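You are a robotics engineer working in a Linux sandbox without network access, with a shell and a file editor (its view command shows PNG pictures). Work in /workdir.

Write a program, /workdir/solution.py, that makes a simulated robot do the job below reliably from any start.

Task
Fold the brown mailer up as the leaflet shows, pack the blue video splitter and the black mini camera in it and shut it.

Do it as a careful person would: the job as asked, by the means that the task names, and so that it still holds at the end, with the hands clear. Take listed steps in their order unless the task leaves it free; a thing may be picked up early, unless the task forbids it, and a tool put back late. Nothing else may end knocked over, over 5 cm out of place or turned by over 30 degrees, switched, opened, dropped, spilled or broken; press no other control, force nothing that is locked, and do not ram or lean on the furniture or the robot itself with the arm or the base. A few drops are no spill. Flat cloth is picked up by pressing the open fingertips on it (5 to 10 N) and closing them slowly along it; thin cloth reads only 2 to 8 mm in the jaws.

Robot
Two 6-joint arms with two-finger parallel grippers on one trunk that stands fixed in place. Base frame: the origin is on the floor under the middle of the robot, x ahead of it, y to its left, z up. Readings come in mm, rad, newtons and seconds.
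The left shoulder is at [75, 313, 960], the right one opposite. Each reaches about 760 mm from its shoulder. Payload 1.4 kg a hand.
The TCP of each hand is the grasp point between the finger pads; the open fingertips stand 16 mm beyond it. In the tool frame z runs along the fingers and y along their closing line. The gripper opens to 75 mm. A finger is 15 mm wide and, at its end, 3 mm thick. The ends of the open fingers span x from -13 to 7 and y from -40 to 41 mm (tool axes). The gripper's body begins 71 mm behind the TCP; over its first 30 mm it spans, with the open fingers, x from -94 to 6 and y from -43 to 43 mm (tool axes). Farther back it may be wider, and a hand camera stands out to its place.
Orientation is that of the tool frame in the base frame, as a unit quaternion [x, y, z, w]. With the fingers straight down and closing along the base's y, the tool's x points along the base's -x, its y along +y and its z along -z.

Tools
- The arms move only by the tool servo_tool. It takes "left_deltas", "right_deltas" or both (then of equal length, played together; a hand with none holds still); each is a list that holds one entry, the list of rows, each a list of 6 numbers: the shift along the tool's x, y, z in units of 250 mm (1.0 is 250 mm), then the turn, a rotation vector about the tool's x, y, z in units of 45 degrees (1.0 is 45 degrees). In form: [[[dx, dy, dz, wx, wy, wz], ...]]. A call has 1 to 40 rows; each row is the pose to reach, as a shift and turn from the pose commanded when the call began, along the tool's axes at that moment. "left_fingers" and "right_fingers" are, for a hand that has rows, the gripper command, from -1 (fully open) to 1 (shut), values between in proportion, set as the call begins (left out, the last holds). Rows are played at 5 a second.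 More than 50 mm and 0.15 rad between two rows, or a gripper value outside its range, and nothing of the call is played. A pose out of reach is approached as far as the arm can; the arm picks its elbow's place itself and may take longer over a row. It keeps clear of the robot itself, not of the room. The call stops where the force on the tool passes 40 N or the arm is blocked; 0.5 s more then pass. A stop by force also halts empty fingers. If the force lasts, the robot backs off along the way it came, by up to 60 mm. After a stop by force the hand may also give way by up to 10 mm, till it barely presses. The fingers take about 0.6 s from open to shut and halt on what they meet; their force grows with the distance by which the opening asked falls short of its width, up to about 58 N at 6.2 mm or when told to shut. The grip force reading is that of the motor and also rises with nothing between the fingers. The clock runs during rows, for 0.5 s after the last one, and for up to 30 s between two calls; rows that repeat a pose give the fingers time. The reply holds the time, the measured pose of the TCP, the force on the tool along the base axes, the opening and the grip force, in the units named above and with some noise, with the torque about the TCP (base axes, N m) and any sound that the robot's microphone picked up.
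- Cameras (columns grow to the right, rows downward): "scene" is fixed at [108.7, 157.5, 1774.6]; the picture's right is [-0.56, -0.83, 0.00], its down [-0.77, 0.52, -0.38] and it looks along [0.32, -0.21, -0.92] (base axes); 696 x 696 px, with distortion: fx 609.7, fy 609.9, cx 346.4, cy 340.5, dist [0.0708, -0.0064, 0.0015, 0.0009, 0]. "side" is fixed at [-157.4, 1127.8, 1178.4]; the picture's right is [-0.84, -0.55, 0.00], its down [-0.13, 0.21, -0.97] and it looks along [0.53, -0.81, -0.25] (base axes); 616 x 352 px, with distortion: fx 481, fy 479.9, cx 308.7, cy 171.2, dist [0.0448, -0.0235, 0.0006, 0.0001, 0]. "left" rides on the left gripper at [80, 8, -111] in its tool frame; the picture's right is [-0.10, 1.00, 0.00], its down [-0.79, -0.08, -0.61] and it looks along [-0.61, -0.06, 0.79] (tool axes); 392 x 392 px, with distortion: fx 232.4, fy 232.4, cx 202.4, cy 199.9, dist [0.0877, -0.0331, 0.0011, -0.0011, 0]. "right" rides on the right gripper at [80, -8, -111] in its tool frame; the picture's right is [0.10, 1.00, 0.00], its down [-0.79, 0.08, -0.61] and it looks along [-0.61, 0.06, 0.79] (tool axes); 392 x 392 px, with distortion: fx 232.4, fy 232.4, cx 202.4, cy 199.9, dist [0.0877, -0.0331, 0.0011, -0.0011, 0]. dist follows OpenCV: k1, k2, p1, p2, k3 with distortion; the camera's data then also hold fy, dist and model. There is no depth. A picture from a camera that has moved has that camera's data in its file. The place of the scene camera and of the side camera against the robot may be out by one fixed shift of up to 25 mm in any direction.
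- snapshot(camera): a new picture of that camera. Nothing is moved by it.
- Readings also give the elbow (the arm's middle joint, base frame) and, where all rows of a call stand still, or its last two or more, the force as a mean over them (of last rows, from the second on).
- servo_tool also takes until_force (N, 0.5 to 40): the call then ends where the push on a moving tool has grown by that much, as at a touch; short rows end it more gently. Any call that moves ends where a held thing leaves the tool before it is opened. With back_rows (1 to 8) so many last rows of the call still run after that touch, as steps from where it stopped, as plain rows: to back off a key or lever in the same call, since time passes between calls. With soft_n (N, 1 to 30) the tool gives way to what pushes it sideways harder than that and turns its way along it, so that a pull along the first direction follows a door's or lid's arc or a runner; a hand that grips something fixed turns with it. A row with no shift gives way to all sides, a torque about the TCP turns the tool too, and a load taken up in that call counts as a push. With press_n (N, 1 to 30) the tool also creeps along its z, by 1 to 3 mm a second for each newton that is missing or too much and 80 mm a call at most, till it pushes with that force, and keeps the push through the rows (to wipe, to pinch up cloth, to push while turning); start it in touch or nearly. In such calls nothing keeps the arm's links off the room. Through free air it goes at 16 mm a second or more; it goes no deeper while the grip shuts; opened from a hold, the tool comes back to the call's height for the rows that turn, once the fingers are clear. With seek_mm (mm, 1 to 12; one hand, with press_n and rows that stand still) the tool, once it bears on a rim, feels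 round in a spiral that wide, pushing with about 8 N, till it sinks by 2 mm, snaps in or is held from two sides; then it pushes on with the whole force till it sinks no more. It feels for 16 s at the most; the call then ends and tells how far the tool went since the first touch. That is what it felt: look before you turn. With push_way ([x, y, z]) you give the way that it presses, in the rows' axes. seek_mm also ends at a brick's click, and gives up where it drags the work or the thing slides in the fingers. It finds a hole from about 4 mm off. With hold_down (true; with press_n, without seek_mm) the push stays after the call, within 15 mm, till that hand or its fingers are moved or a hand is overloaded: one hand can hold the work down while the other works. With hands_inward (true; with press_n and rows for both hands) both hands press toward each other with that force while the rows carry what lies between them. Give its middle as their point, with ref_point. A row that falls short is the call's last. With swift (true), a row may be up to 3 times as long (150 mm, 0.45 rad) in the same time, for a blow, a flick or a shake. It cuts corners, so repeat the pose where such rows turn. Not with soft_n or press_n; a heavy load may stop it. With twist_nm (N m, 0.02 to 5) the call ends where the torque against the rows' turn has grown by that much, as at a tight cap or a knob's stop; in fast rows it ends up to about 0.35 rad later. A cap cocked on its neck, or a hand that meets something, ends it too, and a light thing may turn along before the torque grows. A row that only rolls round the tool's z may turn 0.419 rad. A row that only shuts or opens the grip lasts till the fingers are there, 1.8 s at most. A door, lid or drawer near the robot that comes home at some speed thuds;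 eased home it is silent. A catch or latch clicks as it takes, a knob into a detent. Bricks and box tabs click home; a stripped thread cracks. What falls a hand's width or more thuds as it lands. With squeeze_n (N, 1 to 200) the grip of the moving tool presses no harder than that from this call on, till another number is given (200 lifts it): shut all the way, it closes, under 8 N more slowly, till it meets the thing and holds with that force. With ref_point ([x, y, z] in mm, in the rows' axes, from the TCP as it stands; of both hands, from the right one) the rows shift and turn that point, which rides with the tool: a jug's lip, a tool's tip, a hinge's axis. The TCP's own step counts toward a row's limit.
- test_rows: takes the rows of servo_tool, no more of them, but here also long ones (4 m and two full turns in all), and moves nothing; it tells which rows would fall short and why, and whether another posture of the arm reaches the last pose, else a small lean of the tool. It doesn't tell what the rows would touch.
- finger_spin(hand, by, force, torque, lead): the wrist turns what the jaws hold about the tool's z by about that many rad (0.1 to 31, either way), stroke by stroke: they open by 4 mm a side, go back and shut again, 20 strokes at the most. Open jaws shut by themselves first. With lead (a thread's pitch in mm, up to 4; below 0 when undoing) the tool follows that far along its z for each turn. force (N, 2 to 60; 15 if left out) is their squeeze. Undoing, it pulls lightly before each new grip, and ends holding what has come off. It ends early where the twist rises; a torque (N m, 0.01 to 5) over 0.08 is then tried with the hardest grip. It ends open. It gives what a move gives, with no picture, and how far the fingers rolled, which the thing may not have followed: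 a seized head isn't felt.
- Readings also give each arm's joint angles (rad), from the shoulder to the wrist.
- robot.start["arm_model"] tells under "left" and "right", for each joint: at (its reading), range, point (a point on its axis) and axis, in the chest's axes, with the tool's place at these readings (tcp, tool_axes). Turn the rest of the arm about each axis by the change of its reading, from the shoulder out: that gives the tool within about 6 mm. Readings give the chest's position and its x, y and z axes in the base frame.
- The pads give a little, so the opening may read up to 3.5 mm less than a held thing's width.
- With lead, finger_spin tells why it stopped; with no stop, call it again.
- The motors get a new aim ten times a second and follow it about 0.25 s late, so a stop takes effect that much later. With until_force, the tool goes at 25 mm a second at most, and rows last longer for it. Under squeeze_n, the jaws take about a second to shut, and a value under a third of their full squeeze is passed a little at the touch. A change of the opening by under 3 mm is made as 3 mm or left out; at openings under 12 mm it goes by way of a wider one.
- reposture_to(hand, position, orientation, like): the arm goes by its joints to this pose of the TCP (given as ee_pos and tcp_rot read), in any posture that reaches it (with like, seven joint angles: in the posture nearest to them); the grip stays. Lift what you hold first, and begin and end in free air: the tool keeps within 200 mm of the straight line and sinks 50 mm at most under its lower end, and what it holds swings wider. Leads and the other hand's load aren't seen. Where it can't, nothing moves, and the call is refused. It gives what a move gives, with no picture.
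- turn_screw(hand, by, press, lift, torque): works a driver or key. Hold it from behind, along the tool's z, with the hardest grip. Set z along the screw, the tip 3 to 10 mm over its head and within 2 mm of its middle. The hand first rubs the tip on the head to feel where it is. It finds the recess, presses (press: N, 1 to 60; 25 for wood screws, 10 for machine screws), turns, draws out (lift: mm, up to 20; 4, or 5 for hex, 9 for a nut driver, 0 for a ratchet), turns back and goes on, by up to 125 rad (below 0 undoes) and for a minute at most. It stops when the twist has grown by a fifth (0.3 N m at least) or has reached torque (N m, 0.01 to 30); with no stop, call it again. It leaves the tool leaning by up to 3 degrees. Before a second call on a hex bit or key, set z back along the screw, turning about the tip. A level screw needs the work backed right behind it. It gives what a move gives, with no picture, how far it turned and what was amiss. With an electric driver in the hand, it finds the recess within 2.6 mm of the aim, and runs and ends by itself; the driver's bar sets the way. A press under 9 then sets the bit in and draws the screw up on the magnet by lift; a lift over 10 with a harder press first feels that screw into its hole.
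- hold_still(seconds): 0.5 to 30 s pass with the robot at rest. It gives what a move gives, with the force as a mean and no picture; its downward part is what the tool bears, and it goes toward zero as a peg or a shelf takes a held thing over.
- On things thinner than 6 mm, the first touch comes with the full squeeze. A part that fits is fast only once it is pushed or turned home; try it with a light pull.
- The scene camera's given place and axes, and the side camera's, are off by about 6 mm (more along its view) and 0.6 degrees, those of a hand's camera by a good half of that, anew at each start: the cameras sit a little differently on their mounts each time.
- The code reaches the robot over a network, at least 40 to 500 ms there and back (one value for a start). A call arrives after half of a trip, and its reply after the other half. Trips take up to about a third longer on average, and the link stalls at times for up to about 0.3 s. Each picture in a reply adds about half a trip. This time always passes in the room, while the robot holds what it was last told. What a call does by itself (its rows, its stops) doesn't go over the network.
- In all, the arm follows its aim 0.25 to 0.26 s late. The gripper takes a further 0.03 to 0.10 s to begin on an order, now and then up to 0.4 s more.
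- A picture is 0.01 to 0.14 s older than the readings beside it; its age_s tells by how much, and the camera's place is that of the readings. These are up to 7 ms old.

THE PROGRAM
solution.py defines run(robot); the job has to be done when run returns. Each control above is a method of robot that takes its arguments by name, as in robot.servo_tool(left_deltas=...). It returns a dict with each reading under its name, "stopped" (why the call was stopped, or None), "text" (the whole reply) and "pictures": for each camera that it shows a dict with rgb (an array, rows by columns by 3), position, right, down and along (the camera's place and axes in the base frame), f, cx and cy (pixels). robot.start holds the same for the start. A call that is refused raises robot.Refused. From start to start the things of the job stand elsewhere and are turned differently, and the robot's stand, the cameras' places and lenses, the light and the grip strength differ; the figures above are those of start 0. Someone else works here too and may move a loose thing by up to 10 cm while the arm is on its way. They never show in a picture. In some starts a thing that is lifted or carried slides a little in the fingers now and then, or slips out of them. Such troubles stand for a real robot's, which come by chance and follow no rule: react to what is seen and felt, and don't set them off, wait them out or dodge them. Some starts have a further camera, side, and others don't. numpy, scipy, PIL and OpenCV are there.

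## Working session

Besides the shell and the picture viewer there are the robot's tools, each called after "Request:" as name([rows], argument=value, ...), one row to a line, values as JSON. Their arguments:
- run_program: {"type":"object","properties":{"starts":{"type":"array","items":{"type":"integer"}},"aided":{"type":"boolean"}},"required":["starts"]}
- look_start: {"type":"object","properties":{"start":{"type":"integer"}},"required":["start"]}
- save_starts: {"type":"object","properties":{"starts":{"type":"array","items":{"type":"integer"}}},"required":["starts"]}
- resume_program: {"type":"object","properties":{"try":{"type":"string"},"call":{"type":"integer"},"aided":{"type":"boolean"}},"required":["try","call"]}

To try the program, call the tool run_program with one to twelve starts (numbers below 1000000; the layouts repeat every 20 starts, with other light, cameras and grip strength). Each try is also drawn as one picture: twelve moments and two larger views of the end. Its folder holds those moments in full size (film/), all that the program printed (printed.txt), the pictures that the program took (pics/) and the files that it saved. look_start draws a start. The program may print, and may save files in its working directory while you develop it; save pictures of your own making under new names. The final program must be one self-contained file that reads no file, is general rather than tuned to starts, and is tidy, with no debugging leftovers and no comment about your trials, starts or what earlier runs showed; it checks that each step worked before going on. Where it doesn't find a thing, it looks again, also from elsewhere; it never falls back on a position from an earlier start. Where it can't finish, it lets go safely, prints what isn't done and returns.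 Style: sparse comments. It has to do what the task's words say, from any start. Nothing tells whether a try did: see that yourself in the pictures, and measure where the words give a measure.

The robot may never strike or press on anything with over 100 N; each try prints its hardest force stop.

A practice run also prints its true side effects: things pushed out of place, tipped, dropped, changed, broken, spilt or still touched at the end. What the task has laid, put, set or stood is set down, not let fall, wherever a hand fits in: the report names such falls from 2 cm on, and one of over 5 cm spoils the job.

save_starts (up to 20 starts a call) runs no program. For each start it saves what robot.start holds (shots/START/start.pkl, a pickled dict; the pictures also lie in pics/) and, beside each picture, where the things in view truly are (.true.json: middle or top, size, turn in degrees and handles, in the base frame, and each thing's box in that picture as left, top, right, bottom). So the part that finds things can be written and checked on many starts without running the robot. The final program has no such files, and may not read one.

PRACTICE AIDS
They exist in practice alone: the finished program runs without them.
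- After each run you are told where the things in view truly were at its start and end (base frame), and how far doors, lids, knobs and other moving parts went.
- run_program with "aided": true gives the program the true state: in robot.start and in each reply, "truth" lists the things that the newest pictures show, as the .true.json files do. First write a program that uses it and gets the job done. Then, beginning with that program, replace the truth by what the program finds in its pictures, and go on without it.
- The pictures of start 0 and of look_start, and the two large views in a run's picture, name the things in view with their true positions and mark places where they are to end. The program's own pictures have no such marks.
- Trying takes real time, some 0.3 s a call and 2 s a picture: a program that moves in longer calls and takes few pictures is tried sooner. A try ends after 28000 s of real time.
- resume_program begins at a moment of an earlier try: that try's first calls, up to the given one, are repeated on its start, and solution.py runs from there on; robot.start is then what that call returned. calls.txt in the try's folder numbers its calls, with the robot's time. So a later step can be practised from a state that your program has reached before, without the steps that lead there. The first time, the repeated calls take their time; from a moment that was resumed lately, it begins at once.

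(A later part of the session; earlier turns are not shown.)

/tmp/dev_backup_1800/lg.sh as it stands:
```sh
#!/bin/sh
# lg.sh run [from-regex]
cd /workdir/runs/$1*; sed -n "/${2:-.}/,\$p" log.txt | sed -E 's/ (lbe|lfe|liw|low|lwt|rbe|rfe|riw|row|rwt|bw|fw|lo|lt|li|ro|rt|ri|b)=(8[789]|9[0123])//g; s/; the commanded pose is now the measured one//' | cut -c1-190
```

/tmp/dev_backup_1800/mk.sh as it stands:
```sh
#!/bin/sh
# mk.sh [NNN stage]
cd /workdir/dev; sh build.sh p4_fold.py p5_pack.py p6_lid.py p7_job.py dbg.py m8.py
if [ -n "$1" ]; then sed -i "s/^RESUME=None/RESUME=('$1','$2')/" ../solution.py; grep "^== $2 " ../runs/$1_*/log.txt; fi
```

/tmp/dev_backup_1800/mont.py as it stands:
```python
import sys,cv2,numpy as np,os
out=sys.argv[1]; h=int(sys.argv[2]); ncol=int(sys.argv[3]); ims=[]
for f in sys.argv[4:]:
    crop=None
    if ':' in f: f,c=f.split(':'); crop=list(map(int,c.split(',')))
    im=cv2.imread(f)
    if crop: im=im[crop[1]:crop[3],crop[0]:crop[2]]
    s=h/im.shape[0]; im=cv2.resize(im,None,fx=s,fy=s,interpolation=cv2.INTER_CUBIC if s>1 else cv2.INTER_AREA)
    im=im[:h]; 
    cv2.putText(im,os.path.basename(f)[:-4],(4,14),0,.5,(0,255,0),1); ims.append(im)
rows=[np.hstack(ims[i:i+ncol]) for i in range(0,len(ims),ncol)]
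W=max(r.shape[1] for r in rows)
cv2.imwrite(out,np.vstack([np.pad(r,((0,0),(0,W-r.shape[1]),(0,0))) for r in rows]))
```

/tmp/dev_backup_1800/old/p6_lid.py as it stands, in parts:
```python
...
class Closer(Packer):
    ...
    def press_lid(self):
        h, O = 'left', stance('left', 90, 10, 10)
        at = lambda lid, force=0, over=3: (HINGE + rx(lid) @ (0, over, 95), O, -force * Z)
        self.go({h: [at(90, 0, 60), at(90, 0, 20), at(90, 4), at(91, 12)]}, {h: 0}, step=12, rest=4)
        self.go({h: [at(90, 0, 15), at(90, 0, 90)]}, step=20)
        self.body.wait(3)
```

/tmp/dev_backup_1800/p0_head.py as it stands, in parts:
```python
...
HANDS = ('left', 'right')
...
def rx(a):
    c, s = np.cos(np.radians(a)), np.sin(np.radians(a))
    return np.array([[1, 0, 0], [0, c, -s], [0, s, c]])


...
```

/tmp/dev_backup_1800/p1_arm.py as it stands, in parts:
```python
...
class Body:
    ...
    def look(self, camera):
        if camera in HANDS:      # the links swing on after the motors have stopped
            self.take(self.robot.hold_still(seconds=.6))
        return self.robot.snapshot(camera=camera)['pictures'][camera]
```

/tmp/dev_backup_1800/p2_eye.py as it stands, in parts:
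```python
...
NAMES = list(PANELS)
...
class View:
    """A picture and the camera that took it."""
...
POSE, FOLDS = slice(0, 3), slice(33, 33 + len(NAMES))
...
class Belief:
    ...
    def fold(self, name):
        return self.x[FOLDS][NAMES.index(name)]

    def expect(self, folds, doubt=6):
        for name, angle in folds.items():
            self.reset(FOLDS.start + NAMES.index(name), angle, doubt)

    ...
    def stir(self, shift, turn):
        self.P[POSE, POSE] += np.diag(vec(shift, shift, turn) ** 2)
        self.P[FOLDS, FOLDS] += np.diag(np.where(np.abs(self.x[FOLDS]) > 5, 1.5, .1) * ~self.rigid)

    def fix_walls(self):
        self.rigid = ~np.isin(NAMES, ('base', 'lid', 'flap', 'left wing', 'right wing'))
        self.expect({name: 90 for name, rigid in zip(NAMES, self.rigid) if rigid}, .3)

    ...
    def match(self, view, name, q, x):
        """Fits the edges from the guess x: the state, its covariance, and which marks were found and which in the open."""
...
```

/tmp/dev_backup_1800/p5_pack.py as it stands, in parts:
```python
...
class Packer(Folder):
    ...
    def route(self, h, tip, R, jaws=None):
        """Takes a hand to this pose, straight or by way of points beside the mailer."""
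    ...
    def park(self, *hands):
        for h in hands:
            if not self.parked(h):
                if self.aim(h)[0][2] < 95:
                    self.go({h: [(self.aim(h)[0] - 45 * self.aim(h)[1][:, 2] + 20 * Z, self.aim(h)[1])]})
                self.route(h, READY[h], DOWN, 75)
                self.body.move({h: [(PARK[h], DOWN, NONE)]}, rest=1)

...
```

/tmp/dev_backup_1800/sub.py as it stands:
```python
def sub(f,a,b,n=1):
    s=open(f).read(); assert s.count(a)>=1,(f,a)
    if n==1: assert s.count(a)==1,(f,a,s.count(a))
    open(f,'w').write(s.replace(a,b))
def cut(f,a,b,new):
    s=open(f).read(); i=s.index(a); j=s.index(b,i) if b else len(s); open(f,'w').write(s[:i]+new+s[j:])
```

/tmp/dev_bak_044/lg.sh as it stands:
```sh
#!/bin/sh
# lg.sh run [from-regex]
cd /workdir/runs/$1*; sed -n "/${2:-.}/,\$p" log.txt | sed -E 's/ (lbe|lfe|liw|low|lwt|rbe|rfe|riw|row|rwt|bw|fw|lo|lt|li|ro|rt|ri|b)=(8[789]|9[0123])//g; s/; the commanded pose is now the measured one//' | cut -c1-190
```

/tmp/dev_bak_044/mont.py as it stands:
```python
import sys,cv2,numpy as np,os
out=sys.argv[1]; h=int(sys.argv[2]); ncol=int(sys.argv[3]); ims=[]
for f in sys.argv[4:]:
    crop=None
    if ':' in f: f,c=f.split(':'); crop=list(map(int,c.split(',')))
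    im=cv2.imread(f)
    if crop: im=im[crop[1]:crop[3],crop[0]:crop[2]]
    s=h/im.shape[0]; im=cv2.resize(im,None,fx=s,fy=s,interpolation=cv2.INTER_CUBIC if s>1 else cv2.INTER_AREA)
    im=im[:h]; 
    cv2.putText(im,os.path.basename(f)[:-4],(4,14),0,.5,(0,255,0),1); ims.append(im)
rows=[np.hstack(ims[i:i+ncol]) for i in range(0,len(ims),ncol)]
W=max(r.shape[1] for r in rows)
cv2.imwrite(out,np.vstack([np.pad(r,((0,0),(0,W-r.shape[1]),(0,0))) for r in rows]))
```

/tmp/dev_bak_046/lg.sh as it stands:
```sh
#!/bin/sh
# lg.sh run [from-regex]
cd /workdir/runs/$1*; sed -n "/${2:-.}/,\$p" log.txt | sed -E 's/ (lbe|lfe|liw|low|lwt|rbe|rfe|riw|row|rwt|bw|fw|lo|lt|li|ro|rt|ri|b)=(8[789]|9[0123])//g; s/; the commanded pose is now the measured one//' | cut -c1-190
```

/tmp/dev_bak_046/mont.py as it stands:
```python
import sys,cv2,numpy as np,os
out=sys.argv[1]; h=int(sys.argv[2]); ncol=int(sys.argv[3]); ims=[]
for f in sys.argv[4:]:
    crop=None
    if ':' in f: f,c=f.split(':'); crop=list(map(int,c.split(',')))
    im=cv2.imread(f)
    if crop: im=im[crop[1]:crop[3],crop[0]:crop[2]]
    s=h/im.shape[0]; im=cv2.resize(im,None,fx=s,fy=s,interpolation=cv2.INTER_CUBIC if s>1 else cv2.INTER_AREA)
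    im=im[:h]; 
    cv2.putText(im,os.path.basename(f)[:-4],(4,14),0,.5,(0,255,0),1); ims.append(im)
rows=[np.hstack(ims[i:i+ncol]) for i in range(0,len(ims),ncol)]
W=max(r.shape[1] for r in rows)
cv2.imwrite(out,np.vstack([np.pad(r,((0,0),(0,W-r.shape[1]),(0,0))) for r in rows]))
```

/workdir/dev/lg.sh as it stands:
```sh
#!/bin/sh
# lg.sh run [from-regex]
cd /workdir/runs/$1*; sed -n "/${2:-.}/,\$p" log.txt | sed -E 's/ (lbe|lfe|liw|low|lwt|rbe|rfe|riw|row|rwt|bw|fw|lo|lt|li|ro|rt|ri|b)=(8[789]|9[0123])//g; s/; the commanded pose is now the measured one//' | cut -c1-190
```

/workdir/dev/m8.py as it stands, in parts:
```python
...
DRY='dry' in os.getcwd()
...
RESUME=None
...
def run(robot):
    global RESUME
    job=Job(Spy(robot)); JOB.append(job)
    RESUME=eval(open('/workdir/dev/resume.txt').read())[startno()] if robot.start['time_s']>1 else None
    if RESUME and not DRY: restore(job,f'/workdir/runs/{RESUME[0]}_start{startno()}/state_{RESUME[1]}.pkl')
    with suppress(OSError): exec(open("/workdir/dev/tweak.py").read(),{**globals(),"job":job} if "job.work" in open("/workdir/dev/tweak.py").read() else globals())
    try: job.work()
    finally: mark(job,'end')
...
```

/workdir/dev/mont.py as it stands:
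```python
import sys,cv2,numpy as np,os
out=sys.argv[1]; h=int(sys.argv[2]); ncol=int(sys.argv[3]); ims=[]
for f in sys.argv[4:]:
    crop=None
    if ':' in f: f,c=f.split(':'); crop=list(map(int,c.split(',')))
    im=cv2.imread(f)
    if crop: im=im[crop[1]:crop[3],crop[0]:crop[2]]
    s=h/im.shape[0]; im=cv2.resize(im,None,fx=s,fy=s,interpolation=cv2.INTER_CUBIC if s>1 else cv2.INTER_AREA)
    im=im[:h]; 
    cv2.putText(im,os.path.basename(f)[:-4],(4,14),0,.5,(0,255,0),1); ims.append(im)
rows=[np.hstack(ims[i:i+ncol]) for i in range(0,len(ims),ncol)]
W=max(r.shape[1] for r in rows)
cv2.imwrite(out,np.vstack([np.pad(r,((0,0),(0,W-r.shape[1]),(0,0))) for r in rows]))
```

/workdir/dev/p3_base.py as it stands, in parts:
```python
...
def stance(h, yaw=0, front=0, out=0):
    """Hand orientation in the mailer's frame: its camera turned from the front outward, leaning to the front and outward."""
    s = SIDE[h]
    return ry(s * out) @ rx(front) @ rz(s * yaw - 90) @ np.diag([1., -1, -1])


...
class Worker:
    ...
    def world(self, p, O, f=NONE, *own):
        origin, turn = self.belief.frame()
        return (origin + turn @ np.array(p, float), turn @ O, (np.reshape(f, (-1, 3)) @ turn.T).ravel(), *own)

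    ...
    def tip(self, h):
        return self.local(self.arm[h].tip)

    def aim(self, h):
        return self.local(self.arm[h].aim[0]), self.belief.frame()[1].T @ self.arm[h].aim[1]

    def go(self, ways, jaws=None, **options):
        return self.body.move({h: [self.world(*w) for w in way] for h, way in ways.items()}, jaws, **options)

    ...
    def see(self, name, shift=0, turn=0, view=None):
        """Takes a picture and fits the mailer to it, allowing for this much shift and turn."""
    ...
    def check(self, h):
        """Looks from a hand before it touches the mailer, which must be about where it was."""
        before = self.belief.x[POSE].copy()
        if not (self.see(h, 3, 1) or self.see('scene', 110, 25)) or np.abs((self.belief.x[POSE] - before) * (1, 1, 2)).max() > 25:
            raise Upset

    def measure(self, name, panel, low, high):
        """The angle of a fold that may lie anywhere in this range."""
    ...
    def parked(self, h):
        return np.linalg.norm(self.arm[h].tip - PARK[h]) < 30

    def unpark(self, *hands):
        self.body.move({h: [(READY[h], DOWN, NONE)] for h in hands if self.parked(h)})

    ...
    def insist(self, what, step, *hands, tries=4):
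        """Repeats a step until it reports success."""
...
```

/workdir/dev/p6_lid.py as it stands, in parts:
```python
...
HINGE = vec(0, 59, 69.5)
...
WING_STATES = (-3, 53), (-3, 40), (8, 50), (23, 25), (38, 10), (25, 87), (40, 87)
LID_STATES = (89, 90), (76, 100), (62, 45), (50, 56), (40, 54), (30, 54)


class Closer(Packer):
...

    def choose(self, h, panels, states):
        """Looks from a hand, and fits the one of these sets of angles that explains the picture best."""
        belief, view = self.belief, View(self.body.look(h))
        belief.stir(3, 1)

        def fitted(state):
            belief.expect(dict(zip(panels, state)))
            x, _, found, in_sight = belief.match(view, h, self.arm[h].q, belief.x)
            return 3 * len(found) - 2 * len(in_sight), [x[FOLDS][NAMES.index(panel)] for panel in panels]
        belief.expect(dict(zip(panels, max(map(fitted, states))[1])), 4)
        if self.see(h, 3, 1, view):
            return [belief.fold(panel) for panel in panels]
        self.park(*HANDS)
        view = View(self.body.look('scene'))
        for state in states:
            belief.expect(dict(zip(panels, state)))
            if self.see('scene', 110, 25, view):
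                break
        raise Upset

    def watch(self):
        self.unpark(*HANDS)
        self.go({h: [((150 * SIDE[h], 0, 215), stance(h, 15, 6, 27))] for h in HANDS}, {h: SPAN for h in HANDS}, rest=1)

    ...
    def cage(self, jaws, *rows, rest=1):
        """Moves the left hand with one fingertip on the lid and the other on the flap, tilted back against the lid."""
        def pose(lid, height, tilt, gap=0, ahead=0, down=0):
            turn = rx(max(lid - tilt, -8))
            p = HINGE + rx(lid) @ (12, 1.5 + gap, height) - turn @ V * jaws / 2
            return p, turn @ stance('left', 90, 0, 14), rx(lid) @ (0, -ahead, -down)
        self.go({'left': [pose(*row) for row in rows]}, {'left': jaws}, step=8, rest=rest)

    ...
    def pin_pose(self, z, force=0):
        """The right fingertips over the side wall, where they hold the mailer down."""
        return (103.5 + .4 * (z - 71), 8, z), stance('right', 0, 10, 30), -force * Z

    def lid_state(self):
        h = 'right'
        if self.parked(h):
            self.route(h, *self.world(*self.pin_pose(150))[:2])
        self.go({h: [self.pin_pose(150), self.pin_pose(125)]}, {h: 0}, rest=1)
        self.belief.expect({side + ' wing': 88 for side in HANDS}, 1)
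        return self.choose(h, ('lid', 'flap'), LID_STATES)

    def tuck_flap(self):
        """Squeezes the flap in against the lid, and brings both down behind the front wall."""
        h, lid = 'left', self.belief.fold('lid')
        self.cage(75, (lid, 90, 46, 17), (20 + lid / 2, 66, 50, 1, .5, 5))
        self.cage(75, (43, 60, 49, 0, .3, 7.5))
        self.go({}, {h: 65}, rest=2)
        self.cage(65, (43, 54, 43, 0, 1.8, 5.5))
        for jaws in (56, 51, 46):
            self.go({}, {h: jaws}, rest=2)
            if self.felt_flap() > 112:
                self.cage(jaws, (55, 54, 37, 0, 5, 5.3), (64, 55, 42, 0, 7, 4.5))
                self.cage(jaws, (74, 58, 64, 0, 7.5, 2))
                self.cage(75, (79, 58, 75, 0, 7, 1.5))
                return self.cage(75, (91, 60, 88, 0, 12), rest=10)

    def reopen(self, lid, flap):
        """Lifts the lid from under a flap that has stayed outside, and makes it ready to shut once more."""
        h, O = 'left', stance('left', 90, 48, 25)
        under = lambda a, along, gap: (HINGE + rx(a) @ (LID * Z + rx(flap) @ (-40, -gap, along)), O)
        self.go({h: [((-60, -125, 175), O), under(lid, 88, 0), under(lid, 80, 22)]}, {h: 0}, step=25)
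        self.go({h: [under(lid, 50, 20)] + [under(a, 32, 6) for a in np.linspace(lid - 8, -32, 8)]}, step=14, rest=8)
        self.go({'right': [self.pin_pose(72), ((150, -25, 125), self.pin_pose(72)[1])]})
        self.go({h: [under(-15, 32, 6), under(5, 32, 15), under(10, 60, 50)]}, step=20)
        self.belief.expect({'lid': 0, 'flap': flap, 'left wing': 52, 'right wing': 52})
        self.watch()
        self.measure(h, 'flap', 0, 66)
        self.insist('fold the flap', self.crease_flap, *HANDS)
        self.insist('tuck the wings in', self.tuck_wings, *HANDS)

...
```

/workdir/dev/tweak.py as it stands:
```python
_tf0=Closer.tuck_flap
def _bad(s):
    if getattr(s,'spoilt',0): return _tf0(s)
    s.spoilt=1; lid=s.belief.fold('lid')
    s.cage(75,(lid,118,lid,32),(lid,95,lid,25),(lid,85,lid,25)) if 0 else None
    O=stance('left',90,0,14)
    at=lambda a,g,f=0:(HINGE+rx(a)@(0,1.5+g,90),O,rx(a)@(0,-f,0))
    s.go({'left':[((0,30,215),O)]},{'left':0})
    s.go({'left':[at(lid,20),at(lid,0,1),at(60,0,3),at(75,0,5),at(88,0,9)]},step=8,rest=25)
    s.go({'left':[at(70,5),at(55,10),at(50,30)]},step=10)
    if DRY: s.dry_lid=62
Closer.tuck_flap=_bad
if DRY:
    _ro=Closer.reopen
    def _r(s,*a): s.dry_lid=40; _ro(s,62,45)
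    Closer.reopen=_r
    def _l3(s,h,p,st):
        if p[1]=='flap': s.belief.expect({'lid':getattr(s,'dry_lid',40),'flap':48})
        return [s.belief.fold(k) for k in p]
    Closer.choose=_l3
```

```bash
cd /workdir/dev; python3 - <<'E'
from sub import *
sub('p6_lid.py',"stance('left', 90, 48, 25)","stance('left', 90, 43, 14)")
sub('tweak.py',"s.go({'left':[((0,30,215),O)]},{'left':0})","s.go({'left':[((0,-10,200),O)]},{'left':0})")
E
sh mk.sh; for i in 9 13; do timeout 500 python3 dry.py $i 2>&1 | grep -v -E "grip|ROUTE" | tail; done; echo "{2029:('059','shut'),2033:('059','shut'),2053:('059','shut')}" > resume.txt
```

```text
The mailer is packed and shut.
start 9 time 672 calls 302
The mailer is packed and shut.
start 13 time 676 calls 302
```

Request:
resume_program(try="059_start2029", call=319, aided=true)

```text
start 2029: the program ran to its end; ended at 868 s after 108 calls; force stops 0; side effects: none; picture: runs/060_start2029/film.png
truly, at the start (base frame, mm): brown mailer middle [308.0, -63.0, 741.0], turned -76.0 degrees; blue video splitter middle [556.0, -280.0, 750.0], turned -16.0 degrees; brown mailer inside top [312.0, -62.0, 743.0], turned -76.0 degrees; black mini camera middle [437.0, 182.0, 751.0], turned 137.0 degrees; folded work shorts middle [358.0, 428.0, 764.0], turned -89.0 degrees; folded work shorts middle [352.0, 419.0, 748.0], turned -91.0 degrees; brown mailer right inner wall middle [362.0, -273.0, 741.0], turned to 0.0 degrees (shut 90.0, open 0.0); brown mailer left inner wall middle [254.0, 147.0, 741.0], turned to 0.0 degrees (shut 90.0, open 0.0); brown mailer right front ear middle [252.0, -213.0, 741.0], turned to -0.0 degrees (shut 90.0, open 0.0); brown mailer right wall top middle [353.0, -237.0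, 741.0], turned to 0.0 degrees (shut 90.0, open 0.0); brown mailer left wall top middle [263.0, 111.0, 741.0], turned to 0.0 degrees (shut 90.0, open 0.0); top tool cabinet drawer middle [501.0, -750.0, 872.0], slid to 0.0 (shut 0.0, open 375.0); brown mailer right outer wall middle [344.0, -201.0, 741.0], turned to -0.0 degrees (shut 90.0, open 0.0); brown mailer left back ear middle [364.0, 87.0, 741.0], turned to 0.0 degrees (shut 90.0, open 0.0); brown mailer left outer wall middle [273.0, 75.0, 741.0], turned to -0.0 degrees (shut 90.0, open 0.0); second tool cabinet drawer middle [501.0, -750.0, 779.0], slid to 0.0 (shut 0.0, open 375.0)
truly, at the end (base frame, mm): brown mailer middle [387.0, -15.0, 741.0], turned -92.0 degrees; blue video splitter middle [404.0, -43.0, 753.0], turned 89.0 degrees; brown mailer inside top [391.0, -15.0, 743.0], turned -92.0 degrees; black mini camera middle [405.0, 43.0, 754.0], turned 87.0 degrees; folded work shorts middle [358.0, 428.0, 764.0], turned -89.0 degrees; folded work shorts middle [352.0, 419.0, 748.0], turned -91.0 degrees; top tool cabinet drawer middle [501.0, -750.0, 872.0], slid to 0.0 (shut 0.0, open 375.0); brown mailer right wall top middle [382.0, -120.0, 809.0], turned to 92.6 degrees (shut 90.0, open 0.0); brown mailer right lid wing middle [378.0, -112.0, 810.0], turned to 88.1 degrees (shut 90.0, open 0.0); brown mailer right front ear middle [350.0, -118.0, 774.0], turned to 89.9 degrees (shut 90.0, open 0.0)
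truly, parts that move: brown mailer right inner wall turns from 90 (shut) to 0 (open) degrees: 0 at the start, 0 to 110.8 on the way, 87.7 at the end; brown mailer left inner wall turns from 90 (shut) to 0 (open) degrees: 0 at the start, 0 to 111.2 on the way, 90.8 at the end; brown mailer right front ear turns from 90 (shut) to 0 (open) degrees: -0 at the start, -76.7 to 172 on the way, 89.9 at the end; brown mailer right wall top turns from 90 (shut) to 0 (open) degrees: 0 at the start, 0 to 97.8 on the way, 92.6 at the end; brown mailer left wall top turns from 90 (shut) to 0 (open) degrees: 0 at the start, 0 to 97.7 on the way, 88.1 at the end; top tool cabinet drawer slides from 0 (shut) to 375 (open) mm: 0 at the start, 0 to 0 on the way, 0 at the end; brown mailer right outer wall turns from 90 (shut) to 0 (open) degrees: -0 at the start, -0.1 to 90.4 on the way, 89.6 at the end; brown mailer left back ear turns from 90 (shut) to 0 (open) degrees: 0 at the start, 0 to 172 on the way, 89.5 at the end
Stopped at: shut the lid. Not done: shut the lid
```

```bash
cd /workdir/dev; sh lg.sh 060_start2029 | cut -c1-200 | head -150
```

```text
== shut call 319 wall 1111
lid_state:4 #320 646s R 124,7,122 e-1,-1,-3 F1,-1,1 w0/36 l=41 llw=88 rlw=88 tf=48 @382,-17,-91
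  see right OK 92 115 pose 386.0,-14.3,-90.5 moved -2.3,1.4,0.1 f=92 l=41 f=49 lfe=84 lw=88 lo=95 lt=85 li=94 rfe=94 rw=88
  CHOSE right ('lid', 'flap') 41,49 true 41,48
shut:6 #323 652s R 105,7,71 e2,-1,1 F2,-1,6 w0/36 l=41 llw=88 rlw=88 tf=48 @382,-17,-91
shut:7 #324 654s R 108,6,68 e4,-2,-3 F1,1,22 w0/36 l=40 llw=88 rlw=88 tf=48 @382,-17,-91
shut:11 #325 656s L -89,-18,217 e1,2,2 F3,3,1 w75/0 l=40 llw=88 rlw=88 tf=48 @382,-17,-91
cage:6 #326 660s L 11,-31,184 e-1,-1,-0 F-3,-2,-2 w75/0 l=40 llw=88 rlw=88 tf=48 @382,-17,-91
  see left OK 130 137 pose 386.9,-15.5,-90.7 moved 0.8,-1.2,-0.2 f=92 l=41 f=50 lfe=84 lw=88 lo=95 lt=85 li=94 rfe=94 rw=88
_bad:6 #329 664s L 1,-7,198 e1,3,-2 F2,0,-1 w0/45 l=40 llw=88 rlw=88 tf=48 @382,-17,-91
_bad:7 #331 675s L -1,-28,74 e-1,3,0 F2,3,12 w0/44 l=87 llw=89 rlw=88 tf=40 @382,-17,-91
_bad:8 #332 678s L -1,10,151 e-1,-0,-1 F-3,-5,-1 w0/44 l=66 llw=89 rlw=88 tf=42 @382,-17,-91
shut:21 #333 680s L -1,10,151 e-1,-1,-1 F-1,-2,0 w75/0 l=66 llw=89 rlw=88 tf=42 @382,-17,-91
shut:22 #334 682s L -89,-20,216 e1,0,1 F2,4,2 w75/0 l=66 llw=89 rlw=88 tf=42 @382,-17,-91
shut:23 #335 684s R 105,7,72 e1,-1,-0 F0,0,0 w0/36 l=66 llw=89 rlw=88 tf=42 @382,-17,-91
  AGAIN shut
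lid_state:4 #336 686s R 125,8,123 e0,0,-2 F1,-1,1 w0/36 l=66 llw=89 rlw=88 tf=42 @382,-17,-91
  see right OK 146 198 pose 388.4,-14.2,-91.3 moved 1.5,1.3,-0.6 f=94 l=46 f=58 lfe=84 lw=88 lo=95 lt=84 rfe=94 rw=88 rt=86
  CHOSE right ('lid', 'flap') 46,58 true 66,42
shut:6 #339 692s R 104,8,71 e1,-0,1 F2,1,9 w0/36 l=66 llw=89 rlw=89 tf=42 @382,-17,-91
shut:7 #340 694s R 107,8,68 e4,-0,-3 F-0,-1,21 w0/36 l=66 llw=89 rlw=89 tf=42 @382,-17,-91
shut:11 #341 695s L -91,-20,215 e-1,-0,0 F-2,-3,0 w75/0 l=65 llw=89 rlw=89 tf=42 @382,-17,-91
cage:6 #342 699s L 12,-41,175 e-0,-1,-1 F-3,-3,-2 w75/0 l=65 llw=89 rlw=89 tf=42 @382,-17,-91
  see left OK 81 119 pose 385.4,-14.5,-90.9 moved -3.0,-0.3,0.4 f=94 l=43 f=49 lfe=84 lw=88 lo=95 lt=84 rfe=94 rw=88 rt=86
cage:6 #345 704s L 7,-2,116 e-5,18,-10 F-3,-3,-0 w75/0 l=65 llw=89 rlw=89 tf=42 @382,-17,-91
cage:6 #346 705s L 12,11,107 e-0,30,-11 F2,2,-0 w75/0 l=68 llw=89 rlw=89 tf=42 @382,-17,-91
tuck_flap:5 #347 706s L 12,11,107 e-0,29,-11 F1,1,-0 w65/0 l=68 llw=89 rlw=89 tf=42 @382,-17,-91
cage:6 #348 708s L 12,9,102 e-0,18,-8 F2,4,1 w65/0 l=71 llw=89 rlw=89 tf=42 @382,-17,-91
tuck_flap:8 #349 710s L 10,5,101 e-2,14,-9 F2,3,0 w56/0 l=71 llw=89 rlw=89 tf=42 @382,-17,-91
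  felt 133
cage:6 #350 712s L 8,-9,85 e-4,7,1 F2,4,8 w55/0 l=87 llw=89 rlw=88 tf=42 @382,-17,-91
cage:6 #351 713s L 7,-9,80 e-5,15,-2 F-1,1,4 w55/0 l=87 llw=89 rlw=88 tf=42 @382,-17,-91
cage:6 #352 715s L 10,-12,80 e-2,23,1 F-2,1,5 w75/0 l=87 llw=89 rlw=88 tf=42 @381,-16,-91
cage:6 #353 718s L 10,-15,77 e-2,23,9 F-1,4,16 w74/0 l=87 llw=89 rlw=88 tf=34 @381,-16,-91
shut:21 #354 720s L 11,-14,79 e-1,24,11 F-1,1,6 w75/0 l=87 llw=89 rlw=88 tf=33 @381,-16,-91
shut:22 #355 723s L -89,-19,215 e1,1,-0 F3,5,1 w75/0 l=67 llw=89 rlw=89 tf=42 @381,-16,-91
shut:23 #356 725s R 103,8,73 e-1,0,1 F0,5,-0 w0/36 l=67 llw=89 rlw=88 tf=42 @381,-16,-91
  AGAIN shut
lid_state:4 #357 727s R 126,8,123 e1,-0,-2 F1,-2,1 w0/36 l=67 llw=89 rlw=88 tf=42 @381,-16,-91
  see right OK 160 215 pose 385.8,-13.2,-90.2 moved 0.3,1.3,0.7 f=95 l=68 f=89 lfe=84 lw=88 lo=95 lt=84 rfe=94 rw=88 rt=85
  CHOSE right ('lid', 'flap') 68,89 true 67,42
shut:6 #360 732s R 105,7,71 e1,-1,1 F1,-0,6 w0/36 l=67 llw=89 rlw=88 tf=42 @381,-16,-91
shut:7 #361 734s R 108,6,69 e4,-2,-2 F-0,1,23 w0/36 l=67 llw=89 rlw=88 tf=42 @381,-16,-91
shut:11 #362 735s L -89,-19,214 e1,1,-1 F2,2,0 w75/0 l=67 llw=89 rlw=88 tf=42 @381,-16,-91
cage:6 #363 739s L 13,-41,175 e1,-1,-0 F-3,-2,-2 w75/0 l=66 llw=89 rlw=89 tf=42 @381,-16,-91
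  see left BAD 66 152 pose 385.8,-13.2,-90.2 moved 0.0,0.0,0.0 f=95 l=68 f=89 lfe=84 lw=88 lo=95 lt=84 rfe=94 rw=88 rt=85
  see scene BAD 142 283 pose 385.8,-13.2,-90.2 moved 0.0,0.0,0.0 f=95 l=68 f=89 lfe=84 lw=88 lo=95 lt=84 rfe=94 rw=88 rt=85
  UPSET ('left', 'right')
back_off:6 #367 745s L 13,-40,177 e-0,1,2 F-2,-2,-2 w75/0 | R 104,8,72 e-3,1,4 F0,0,1 w0/36 l=66 llw=89 rlw=88 tf=42 @381,-16,-91
back_off:7 #368 746s L 6,-41,204 e-0,0,-0 F2,2,0 w75/0 | R 123,1,96 e1,-1,2 F-1,0,-2 w0/35 l=66 llw=89 rlw=88 tf=42 @381,-16,-91
back_off:8 #369 748s L 6,-41,204 e-0,0,-0 F1,1,-1 w75/0 | R 123,1,141 e1,-1,1 F0,-0,-1 w0/36 l=66 llw=89 rlw=88 tf=42 @381,-16,-91
  AGAIN shut
lid_state:4 #370 750s R 127,9,124 e2,1,-1 F1,-0,2 w0/36 l=66 llw=89 rlw=88 tf=42 @381,-16,-91
  see right BAD 102 219 pose 385.8,-13.2,-90.2 moved 0.0,0.0,0.0 f=95 l=69 f=90 lfe=84 lw=88 lo=95 lt=84 rfe=94 rw=88 rt=85
route:14 #373 757s L -213,-137,247 e0,-0,2 F1,2,-0 w75/0 l=66 llw=89 rlw=88 tf=42 @381,-16,-91
park:6 #374 759s L -482,-186,246 e0,1,1 F2,-1,-2 w75/0 l=66 llw=89 rlw=88 tf=42 @381,-16,-91
route:14 #375 762s R 187,-135,246 e0,-0,1 F1,0,-1 w75/0 l=66 rlw=88 tf=42 @381,-16,-91
park:6 #376 764s R 461,-184,244 e3,0,-1 F-1,-1,-1 w75/0 rlw=88 @381,-16,-91
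  see scene OK 302 366 pose 385.2,-17.0,-90.1 moved -0.6,-3.9,0.0 f=95 l=71 f=53 lfe=84 lw=88 lt=84 rfe=94 rw=88 rt=85
  UPSET ('left', 'right')
  AGAIN shut
unpark:1 #378 768s R 183,-131,243 e-0,3,-2 F3,-3,-2 w75/0 l=66 rlw=88 tf=42 @381,-16,-91
route:14 #379 770s R 136,9,150 e0,1,-0 F0,-0,2 w75/0 l=66 llw=89 rlw=88 tf=42 @381,-16,-91
lid_state:4 #380 772s R 125,7,124 e0,-1,-1 F1,-0,1 w0/45 l=66 llw=89 rlw=88 tf=42 @381,-16,-91
  see right OK 130 196 pose 385.8,-14.5,-90.3 moved 0.6,2.5,-0.2 f=95 l=54 f=56 lfe=84 lw=88 lt=84 rfe=94 rw=88 rt=84
  CHOSE right ('lid', 'flap') 54,56 true 66,42
shut:6 #383 777s R 104,7,71 e1,-1,1 F1,2,7 w0/45 l=66 llw=89 rlw=89 tf=42 @381,-16,-91
shut:7 #384 779s R 107,6,68 e3,-2,-3 F1,0,23 w0/45 l=66 llw=89 rlw=89 tf=42 @381,-16,-91
unpark:1 #385 782s L -211,-136,242 e2,1,-3 F-1,1,-0 w75/0 l=66 llw=89 rlw=89 tf=42 @381,-16,-91
shut:11 #386 784s L -88,-20,213 e2,0,-2 F-3,-4,-3 w75/0 l=66 llw=89 rlw=89 tf=42 @381,-16,-91
cage:6 #387 788s L 11,-41,175 e-1,-1,-0 F-5,-4,-2 w75/0 l=66 llw=89 rlw=89 tf=42 @381,-16,-91
  see left OK 104 150 pose 388.3,-8.4,-90.5 moved 2.5,6.1,-0.2 f=96 b=94 l=58 f=51 lfe=84 lw=88 lt=84 rfe=94 rw=88 rt=83
cage:6 #390 794s L 12,-21,109 e-0,6,-6 F-1,-5,1 w75/0 l=66 llw=89 rlw=89 tf=54 @381,-16,-91
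cage:6 #391 795s L 11,-15,106 e-1,3,-13 F-3,-9,0 w75/0 l=66 llw=89 rlw=89 tf=62 @381,-16,-91
tuck_flap:5 #392 797s L 10,-16,106 e-2,2,-13 F-1,-7,1 w65/1 l=68 llw=89 rlw=89 tf=64 @382,-16,-91
cage:6 #393 798s L 10,-20,97 e-2,-11,-13 F2,1,1 w65/1 l=73 llw=89 rlw=89 tf=64 @383,-16,-91
tuck_flap:8 #394 800s L 9,-21,97 e-3,-12,-13 F2,0,2 w57/1 l=74 llw=89 rlw=89 tf=64 @384,-16,-92
  felt 105
tuck_flap:8 #395 802s L 9,-22,97 e-3,-13,-13 F2,-1,1 w51/2 l=75 llw=89 rlw=89 tf=64 @385,-16,-92
  felt 111
tuck_flap:8 #396 803s L 8,-23,97 e-4,-14,-13 F2,-0,3 w46/2 l=75 llw=89 rlw=89 tf=64 @386,-16,-93
  felt 117
cage:6 #397 806s L 8,-34,75 e-4,-23,-11 F2,-1,6 w46/0 l=86 llw=89 rlw=88 tf=60 @386,-16,-93
cage:6 #398 807s L 7,-37,72 e-5,-18,-11 F-1,-4,4 w46/0 l=87 llw=89 rlw=88 tf=50 @386,-16,-93
cage:6 #399 809s L 7,-44,72 e-5,-9,-7 F-2,-3,5 w74/0 l=87 llw=89 rlw=88 tf=45 @386,-16,-93
cage:6 #400 812s L 7,-45,70 e-5,-6,2 F1,-2,15 w74/0 l=88 llw=89 rlw=88 tf=39 @386,-16,-93
shut:21 #401 814s L 8,-44,71 e-4,-6,3 F0,-2,6 w74/0 l=88 llw=89 rlw=88 tf=38 @386,-16,-93
shut:22 #402 817s L -91,-19,214 e-1,1,-1 F3,3,1 w75/0 l=67 llw=89 rlw=89 tf=42 @386,-16,-93
shut:23 #403 819s R 104,9,73 e0,1,1 F3,-4,1 w0/44 l=66 llw=89 rlw=89 tf=42 @387,-15,-92
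  AGAIN shut
lid_state:4 #404 821s R 123,10,123 e-2,2,-2 F0,-1,1 w0/44 l=66 llw=89 rlw=89 tf=42 @387,-15,-92
  see right OK 165 220 pose 391.7,-11.2,-92.0 moved 3.4,-2.8,-1.5 f=96 l=65 f=48 lfe=84 lw=88 lt=84 rfe=94 rw=88 rt=81
  CHOSE right ('lid', 'flap') 65,48 true 66,42
shut:6 #407 827s R 104,7,71 e1,-1,1 F2,-3,7 w0/44 l=66 llw=89 rlw=89 tf=42 @387,-15,-92
shut:7 #408 828s R 106,6,69 e3,-2,-2 F1,0,22 w0/45 l=66 llw=89 rlw=89 tf=42 @387,-15,-92
shut:11 #409 830s L -91,-21,215 e-1,-1,-0 F-1,-3,-1 w75/0 l=66 llw=89 rlw=89 tf=42 @387,-15,-92
   TEXT ["left hand out of reach, approached as far as the arm can: row 10 (row 10: the arm would meet the robot's body; short by 6.0 mm and 0.0 rad)"]
reopen:4 #410 833s L -48,-128,109 e2,-3,-19 F-1,1,2 w0/44 l=66 llw=89 rlw=89 tf=42 @387,-15,-92
  UPSET ('left', 'right')
back_off:6 #411 835s L -49,-128,109 e-0,-0,-0 F0,1,-1 w0/44 | R 104,7,71 e-2,1,3 F-0,0,2 w0/45 l=66 llw=89 rlw=89 tf=42 @387,-15,-92
back_off:7 #412 836s L -53,-149,133 e0,-1,2 F-0,1,-2 w0/44 | R 120,0,95 e-1,-1,1 F-1,1,-1 w0/45 l=66 llw=89 rlw=88 tf=42 @387,-15,-92
back_off:8 #413 838s L -54,-149,142 e-0,-1,2 F-1,2,-3 w0/44 | R 119,1,142 e-1,0,2 F0,-0,-2 w0/44 l=66 llw=89 rlw=88 tf=42 @387,-15,-92
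  AGAIN shut
lid_state:4 #414 839s R 126,7,126 e1,-1,1 F1,-1,2 w0/44 l=66 llw=89 rlw=88 tf=42 @387,-15,-92
  see right OK 162 222 pose 391.8,-11.6,-92.2 moved 0.0,-0.4,-0.1 f=96 l=65 f=48 lfe=84 lw=88 lt=84 rfe=94 rw=88 rt=79
  CHOSE right ('lid', 'flap') 65,48 true 66,42
shut:6 #417 845s R 104,6,71 e1,-2,1 F2,-1,7 w0/44 l=66 llw=89 rlw=89 tf=42 @387,-15,-92
shut:7 #418 847s R 107,5,68 e3,-3,-3 F0,-0,22 w0/45 l=66 llw=89 rlw=89 tf=42 @387,-15,-92
shut:11 #419 849s L -92,-20,213 e-2,-0,-2 F-2,-5,-3 w75/0 l=66 llw=89 rlw=89 tf=42 @387,-15,-92
   TEXT ["left hand out of reach, approached as far as the arm can: row 11 (row 11: the arm would meet the robot's body; short by 28.0 mm and 0.0 rad)"]
reopen:4 #420 852s L -48,-127,106 e-3,-1,0 F-1,0,2 w0/44 l=66 llw=89 rlw=89 tf=42 @387,-15,-92
FAILED
== fail call 420 wall 1443
  UPSET ('left', 'right')
back_off:6 #421 854s L -51,-127,107 e-2,-0,1 F1,1,-0 w0/44 | R 104,6,72 e-3,1,4 F0,1,1 w0/45 l=66 llw=89 rlw=89 tf=42 @387,-15,-92
back_off:7 #422 856s L -54,-149,132 e0,-1,4 F-0,1,-3 w0/44 | R 121,0,96 e0,-0,2 F-1,1,-1 w0/44 l=66 llw=89 rlw=88 tf=42 @387,-15,-92
back_off:8 #423 857s L -53,-149,144 e1,-2,4 F-1,1,-1 w0/45 | R 121,0,142 e0,-0,2 F-1,1,-1 w0/45 l=66 llw=89 rlw=88 tf=42 @387,-15,-92
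route:14 #424 861s L -208,-151,247 e-2,-1,2 F-0,-1,-1 w75/0 l=66 llw=89 rlw=88 tf=42 @387,-15,-92
park:6 #425 864s L -474,-208,248 e-0,2,3 F2,-1,-2 w75/0 l=66 llw=89 rlw=88 tf=42 @387,-15,-92
route:14 #426 866s R 194,-137,244 e-0,-2,-1 F0,1,-1 w75/0 l=66 rlw=88 tf=42 @387,-15,-92
park:6 #427 868s R 464,-177,245 e-1,-2,0 F-2,-1,-1 w75/0 rlw=88 @387,-15,-92
== end call 427 wall 1460
```

View /workdir/runs/060_start2029/film.png

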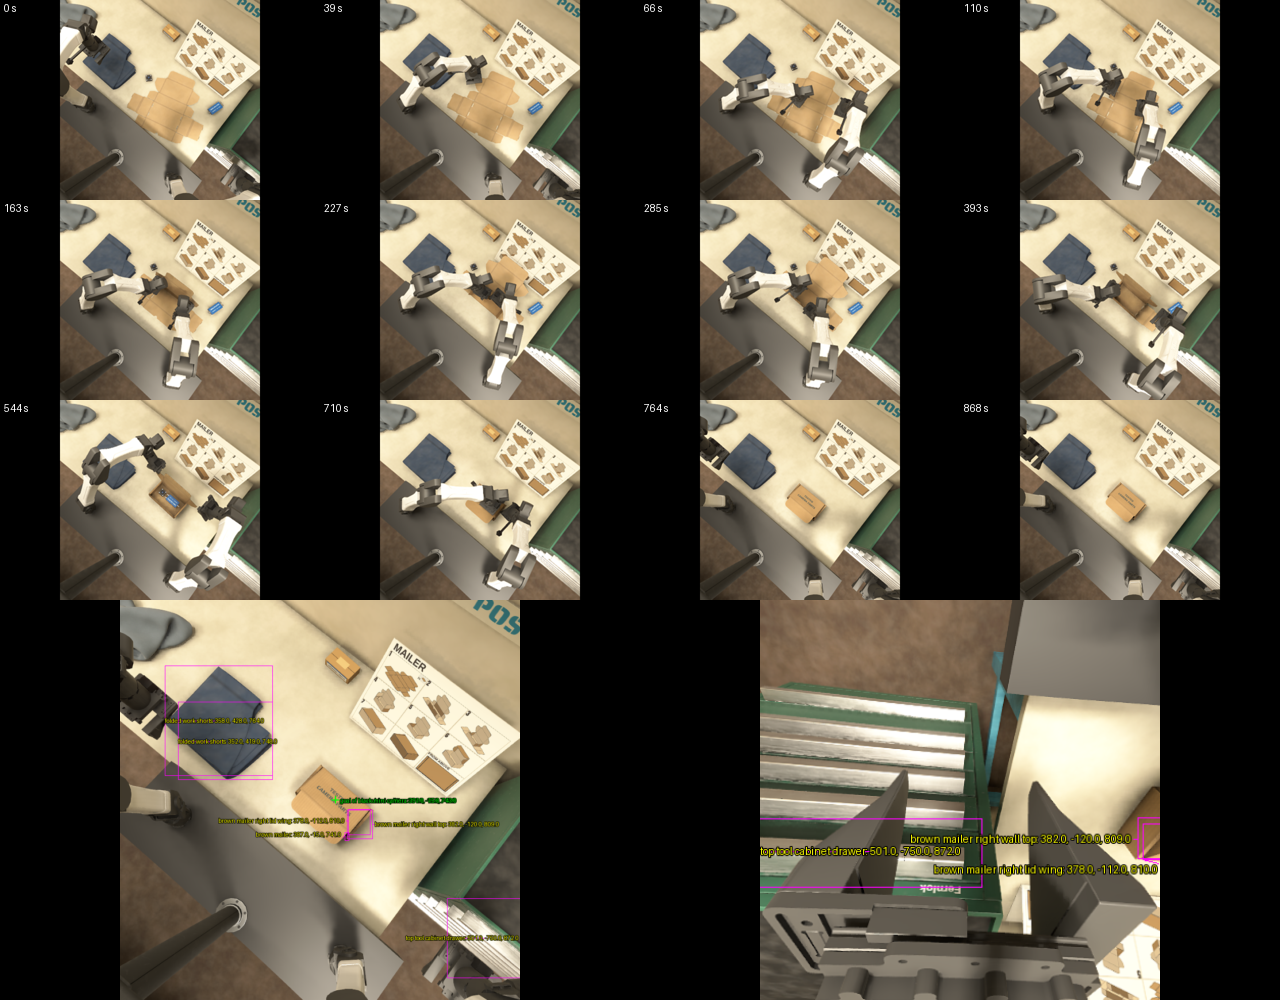

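```bash
cd /workdir/runs/060_start2029; ls fit* | tr '\n' ' '; python3 ../../dev/mont.py /tmp/a.png 520 3 fit322_right.png fit338_right.png fit359_right.png fit344_left.png fit377_scene.png fit406_right.png
```

```text
fit322_right.png fit328_left.png fit338_right.png fit344_left.png fit359_right.png fit365_left.png fit366_scene.png fit372_right.png fit377_scene.png fit382_right.png fit389_left.png fit406_right.png fit416_right.png 
```

View /tmp/a.png

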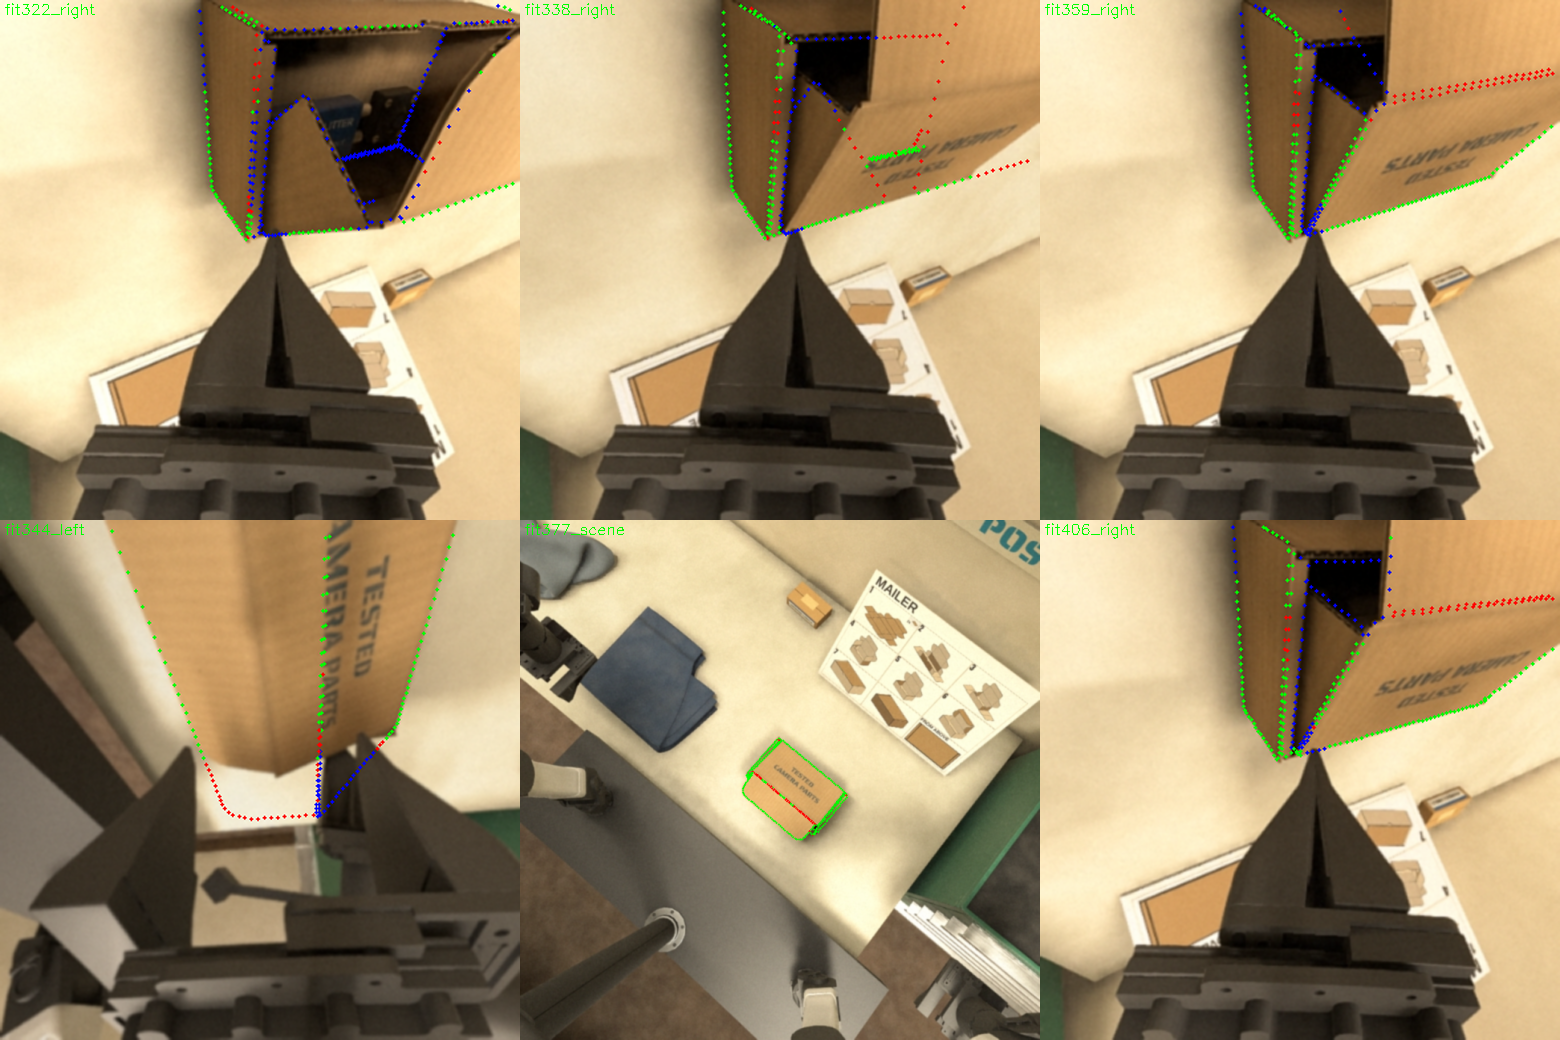

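```bash
cd /workdir/dev; python3 - <<'E'
from sub import *
cut('p6_lid.py','    def choose(self, h, panels, states):','    def watch(self):','''    def choose(self, name, panels, states):
        """Takes a picture and fits the one of these sets of angles that explains it best."""
        belief, view = self.belief, View(self.body.look(name))
        belief.stir(3, 1)

        def fitted(state):
            belief.expect(dict(zip(panels, state)))
            x, _, found, in_sight = belief.match(view, name, self.arm[name].q if name in HANDS else None, belief.x)
            return 3 * len(found) - 2 * len(in_sight), [x[FOLDS][NAMES.index(panel)] for panel in panels]
        belief.expect(dict(zip(panels, max(map(fitted, states))[1])), 4)
        if self.see(name, 3, 1, view):
            return [belief.fold(panel) for panel in panels]
        self.park(*HANDS)
        view = View(self.body.look('scene'))
        for state in states:
            belief.expect(dict(zip(panels, state)))
            if self.see('scene', 110, 25, view):
                break
        raise Upset

''')
cut('p6_lid.py','    def lid_state(self):','    def tuck_flap(self):','''    def hover(self):
        h = 'right'
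        if self.parked(h):
            self.route(h, *self.world(*self.pin_pose(150))[:2])
        self.go({h: [self.pin_pose(150), self.pin_pose(125)]}, {h: 0}, rest=1)

    def pin(self):
        h = 'right'
        self.go({h: [self.pin_pose(z) for z in (85, 76, 71)] + [self.pin_pose(70, 3)]}, step=10, rest=1)
        self.go({h: [self.pin_pose(71, 22)]}, rest=1)
        if self.tip(h)[2] < 55:
            raise Upset
        self.unpark('left')
        self.go({'left': [ASIDE]}, {'left': 75})

    def lid_state(self):
        self.hover()
        self.belief.expect({h + ' wing': 88 for h in HANDS}, 1)
        return self.choose('right', ('lid', 'flap'), LID_STATES)

''')
cut('p6_lid.py','    def reopen(self, lid, flap):',None,'''    def press_lid(self, lid):
        h = 'left'
        self.pin()
        self.cage(75, (min(lid, 46), 118, 46, 32))
        self.check(h)
        if lid > 56:
            self.cage(75, (lid, 85, lid, 25), (lid, 85, lid, 0, 2), (91, 85, 88, 0, 12), rest=25)
        else:
            self.tuck_flap()
        p, O = self.aim(h)
        self.go({h: [(p, O)]}, {h: 75}, rest=1)
        self.go({h: [(p + 20 * Z, O), ((*p[:2], 200), O), ASIDE]}, step=30)
        self.go({'right': [self.pin_pose(72)]})

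    def reopen(self):
        """Lifts the lid from under a flap that has stayed outside, and makes it ready to shut once more."""
        h, O = 'left', stance('left', 90, 12, 48)
        under = lambda lid, gap=25: (HINGE + rx(lid) @ (-68, -gap, 130), O)
        self.hover()
        self.check('right')
        self.pin()
        self.go({h: [((-135, -72, 150), O), ((-130, -72, 86), O)]}, {h: 0}, step=25)
        self.go({h: [((-70, -72, 88), O)] + [under(lid) for lid in np.linspace(60, -34, 8)]}, step=14, rest=8)
        self.go({'right': [self.pin_pose(72), ((150, -25, 125), self.pin_pose(72)[1])]})
        self.go({h: [under(-15), under(0, 35), under(0, 75)]}, step=20)
        self.belief.expect({'lid': 0, 'flap': 42, 'left wing': 52, 'right wing': 52})
        self.watch()
        self.measure(h, 'flap', 0, 66)
        self.insist('fold the flap', self.crease_flap, *HANDS)
        self.insist('tuck the wings in', self.tuck_wings, *HANDS)

    def shut(self):
        lid, _ = self.lid_state()
        if lid < 84:
            self.press_lid(lid)
            lid, _ = self.lid_state()
        self.park(*HANDS)
        if lid > 84 and self.measure('scene', 'lid', 50, 95) > 70:
            return True
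        lid, flap = self.choose('scene', ('lid', 'flap'), LID_STATES)
        if lid > 56 and flap < 75:
            self.reopen()
        return False
''')
sub('p6_lid.py',"(62, 45), (50, 56), (40, 54), (30, 54)\n","(65, 43), (50, 56), (40, 54), (30, 54)\nASIDE = (-90, -20, 215), stance('left', 60, 10, 15)\n")
sub('tweak.py',"s.dry_lid=40; _ro(s,62,45)","s.dry_lid=40; _ro(s)")
E
cat >> tweak.py <<'E'
if not DRY and RESUME[0]=='059': JOB[0].belief.fix_walls()
E
sh mk.sh; for i in 9 13 0; do timeout 500 python3 dry.py $i 2>&1 | grep -v -E "grip|ROUTE" | tail; done
```

```text
The mailer is packed and shut.
start 9 time 690 calls 310
The mailer is packed and shut.
start 13 time 694 calls 310
   lock:12 left platform 8
   lock:12 left platform 8
The mailer is packed and shut.
start 0 time 716 calls 319
```

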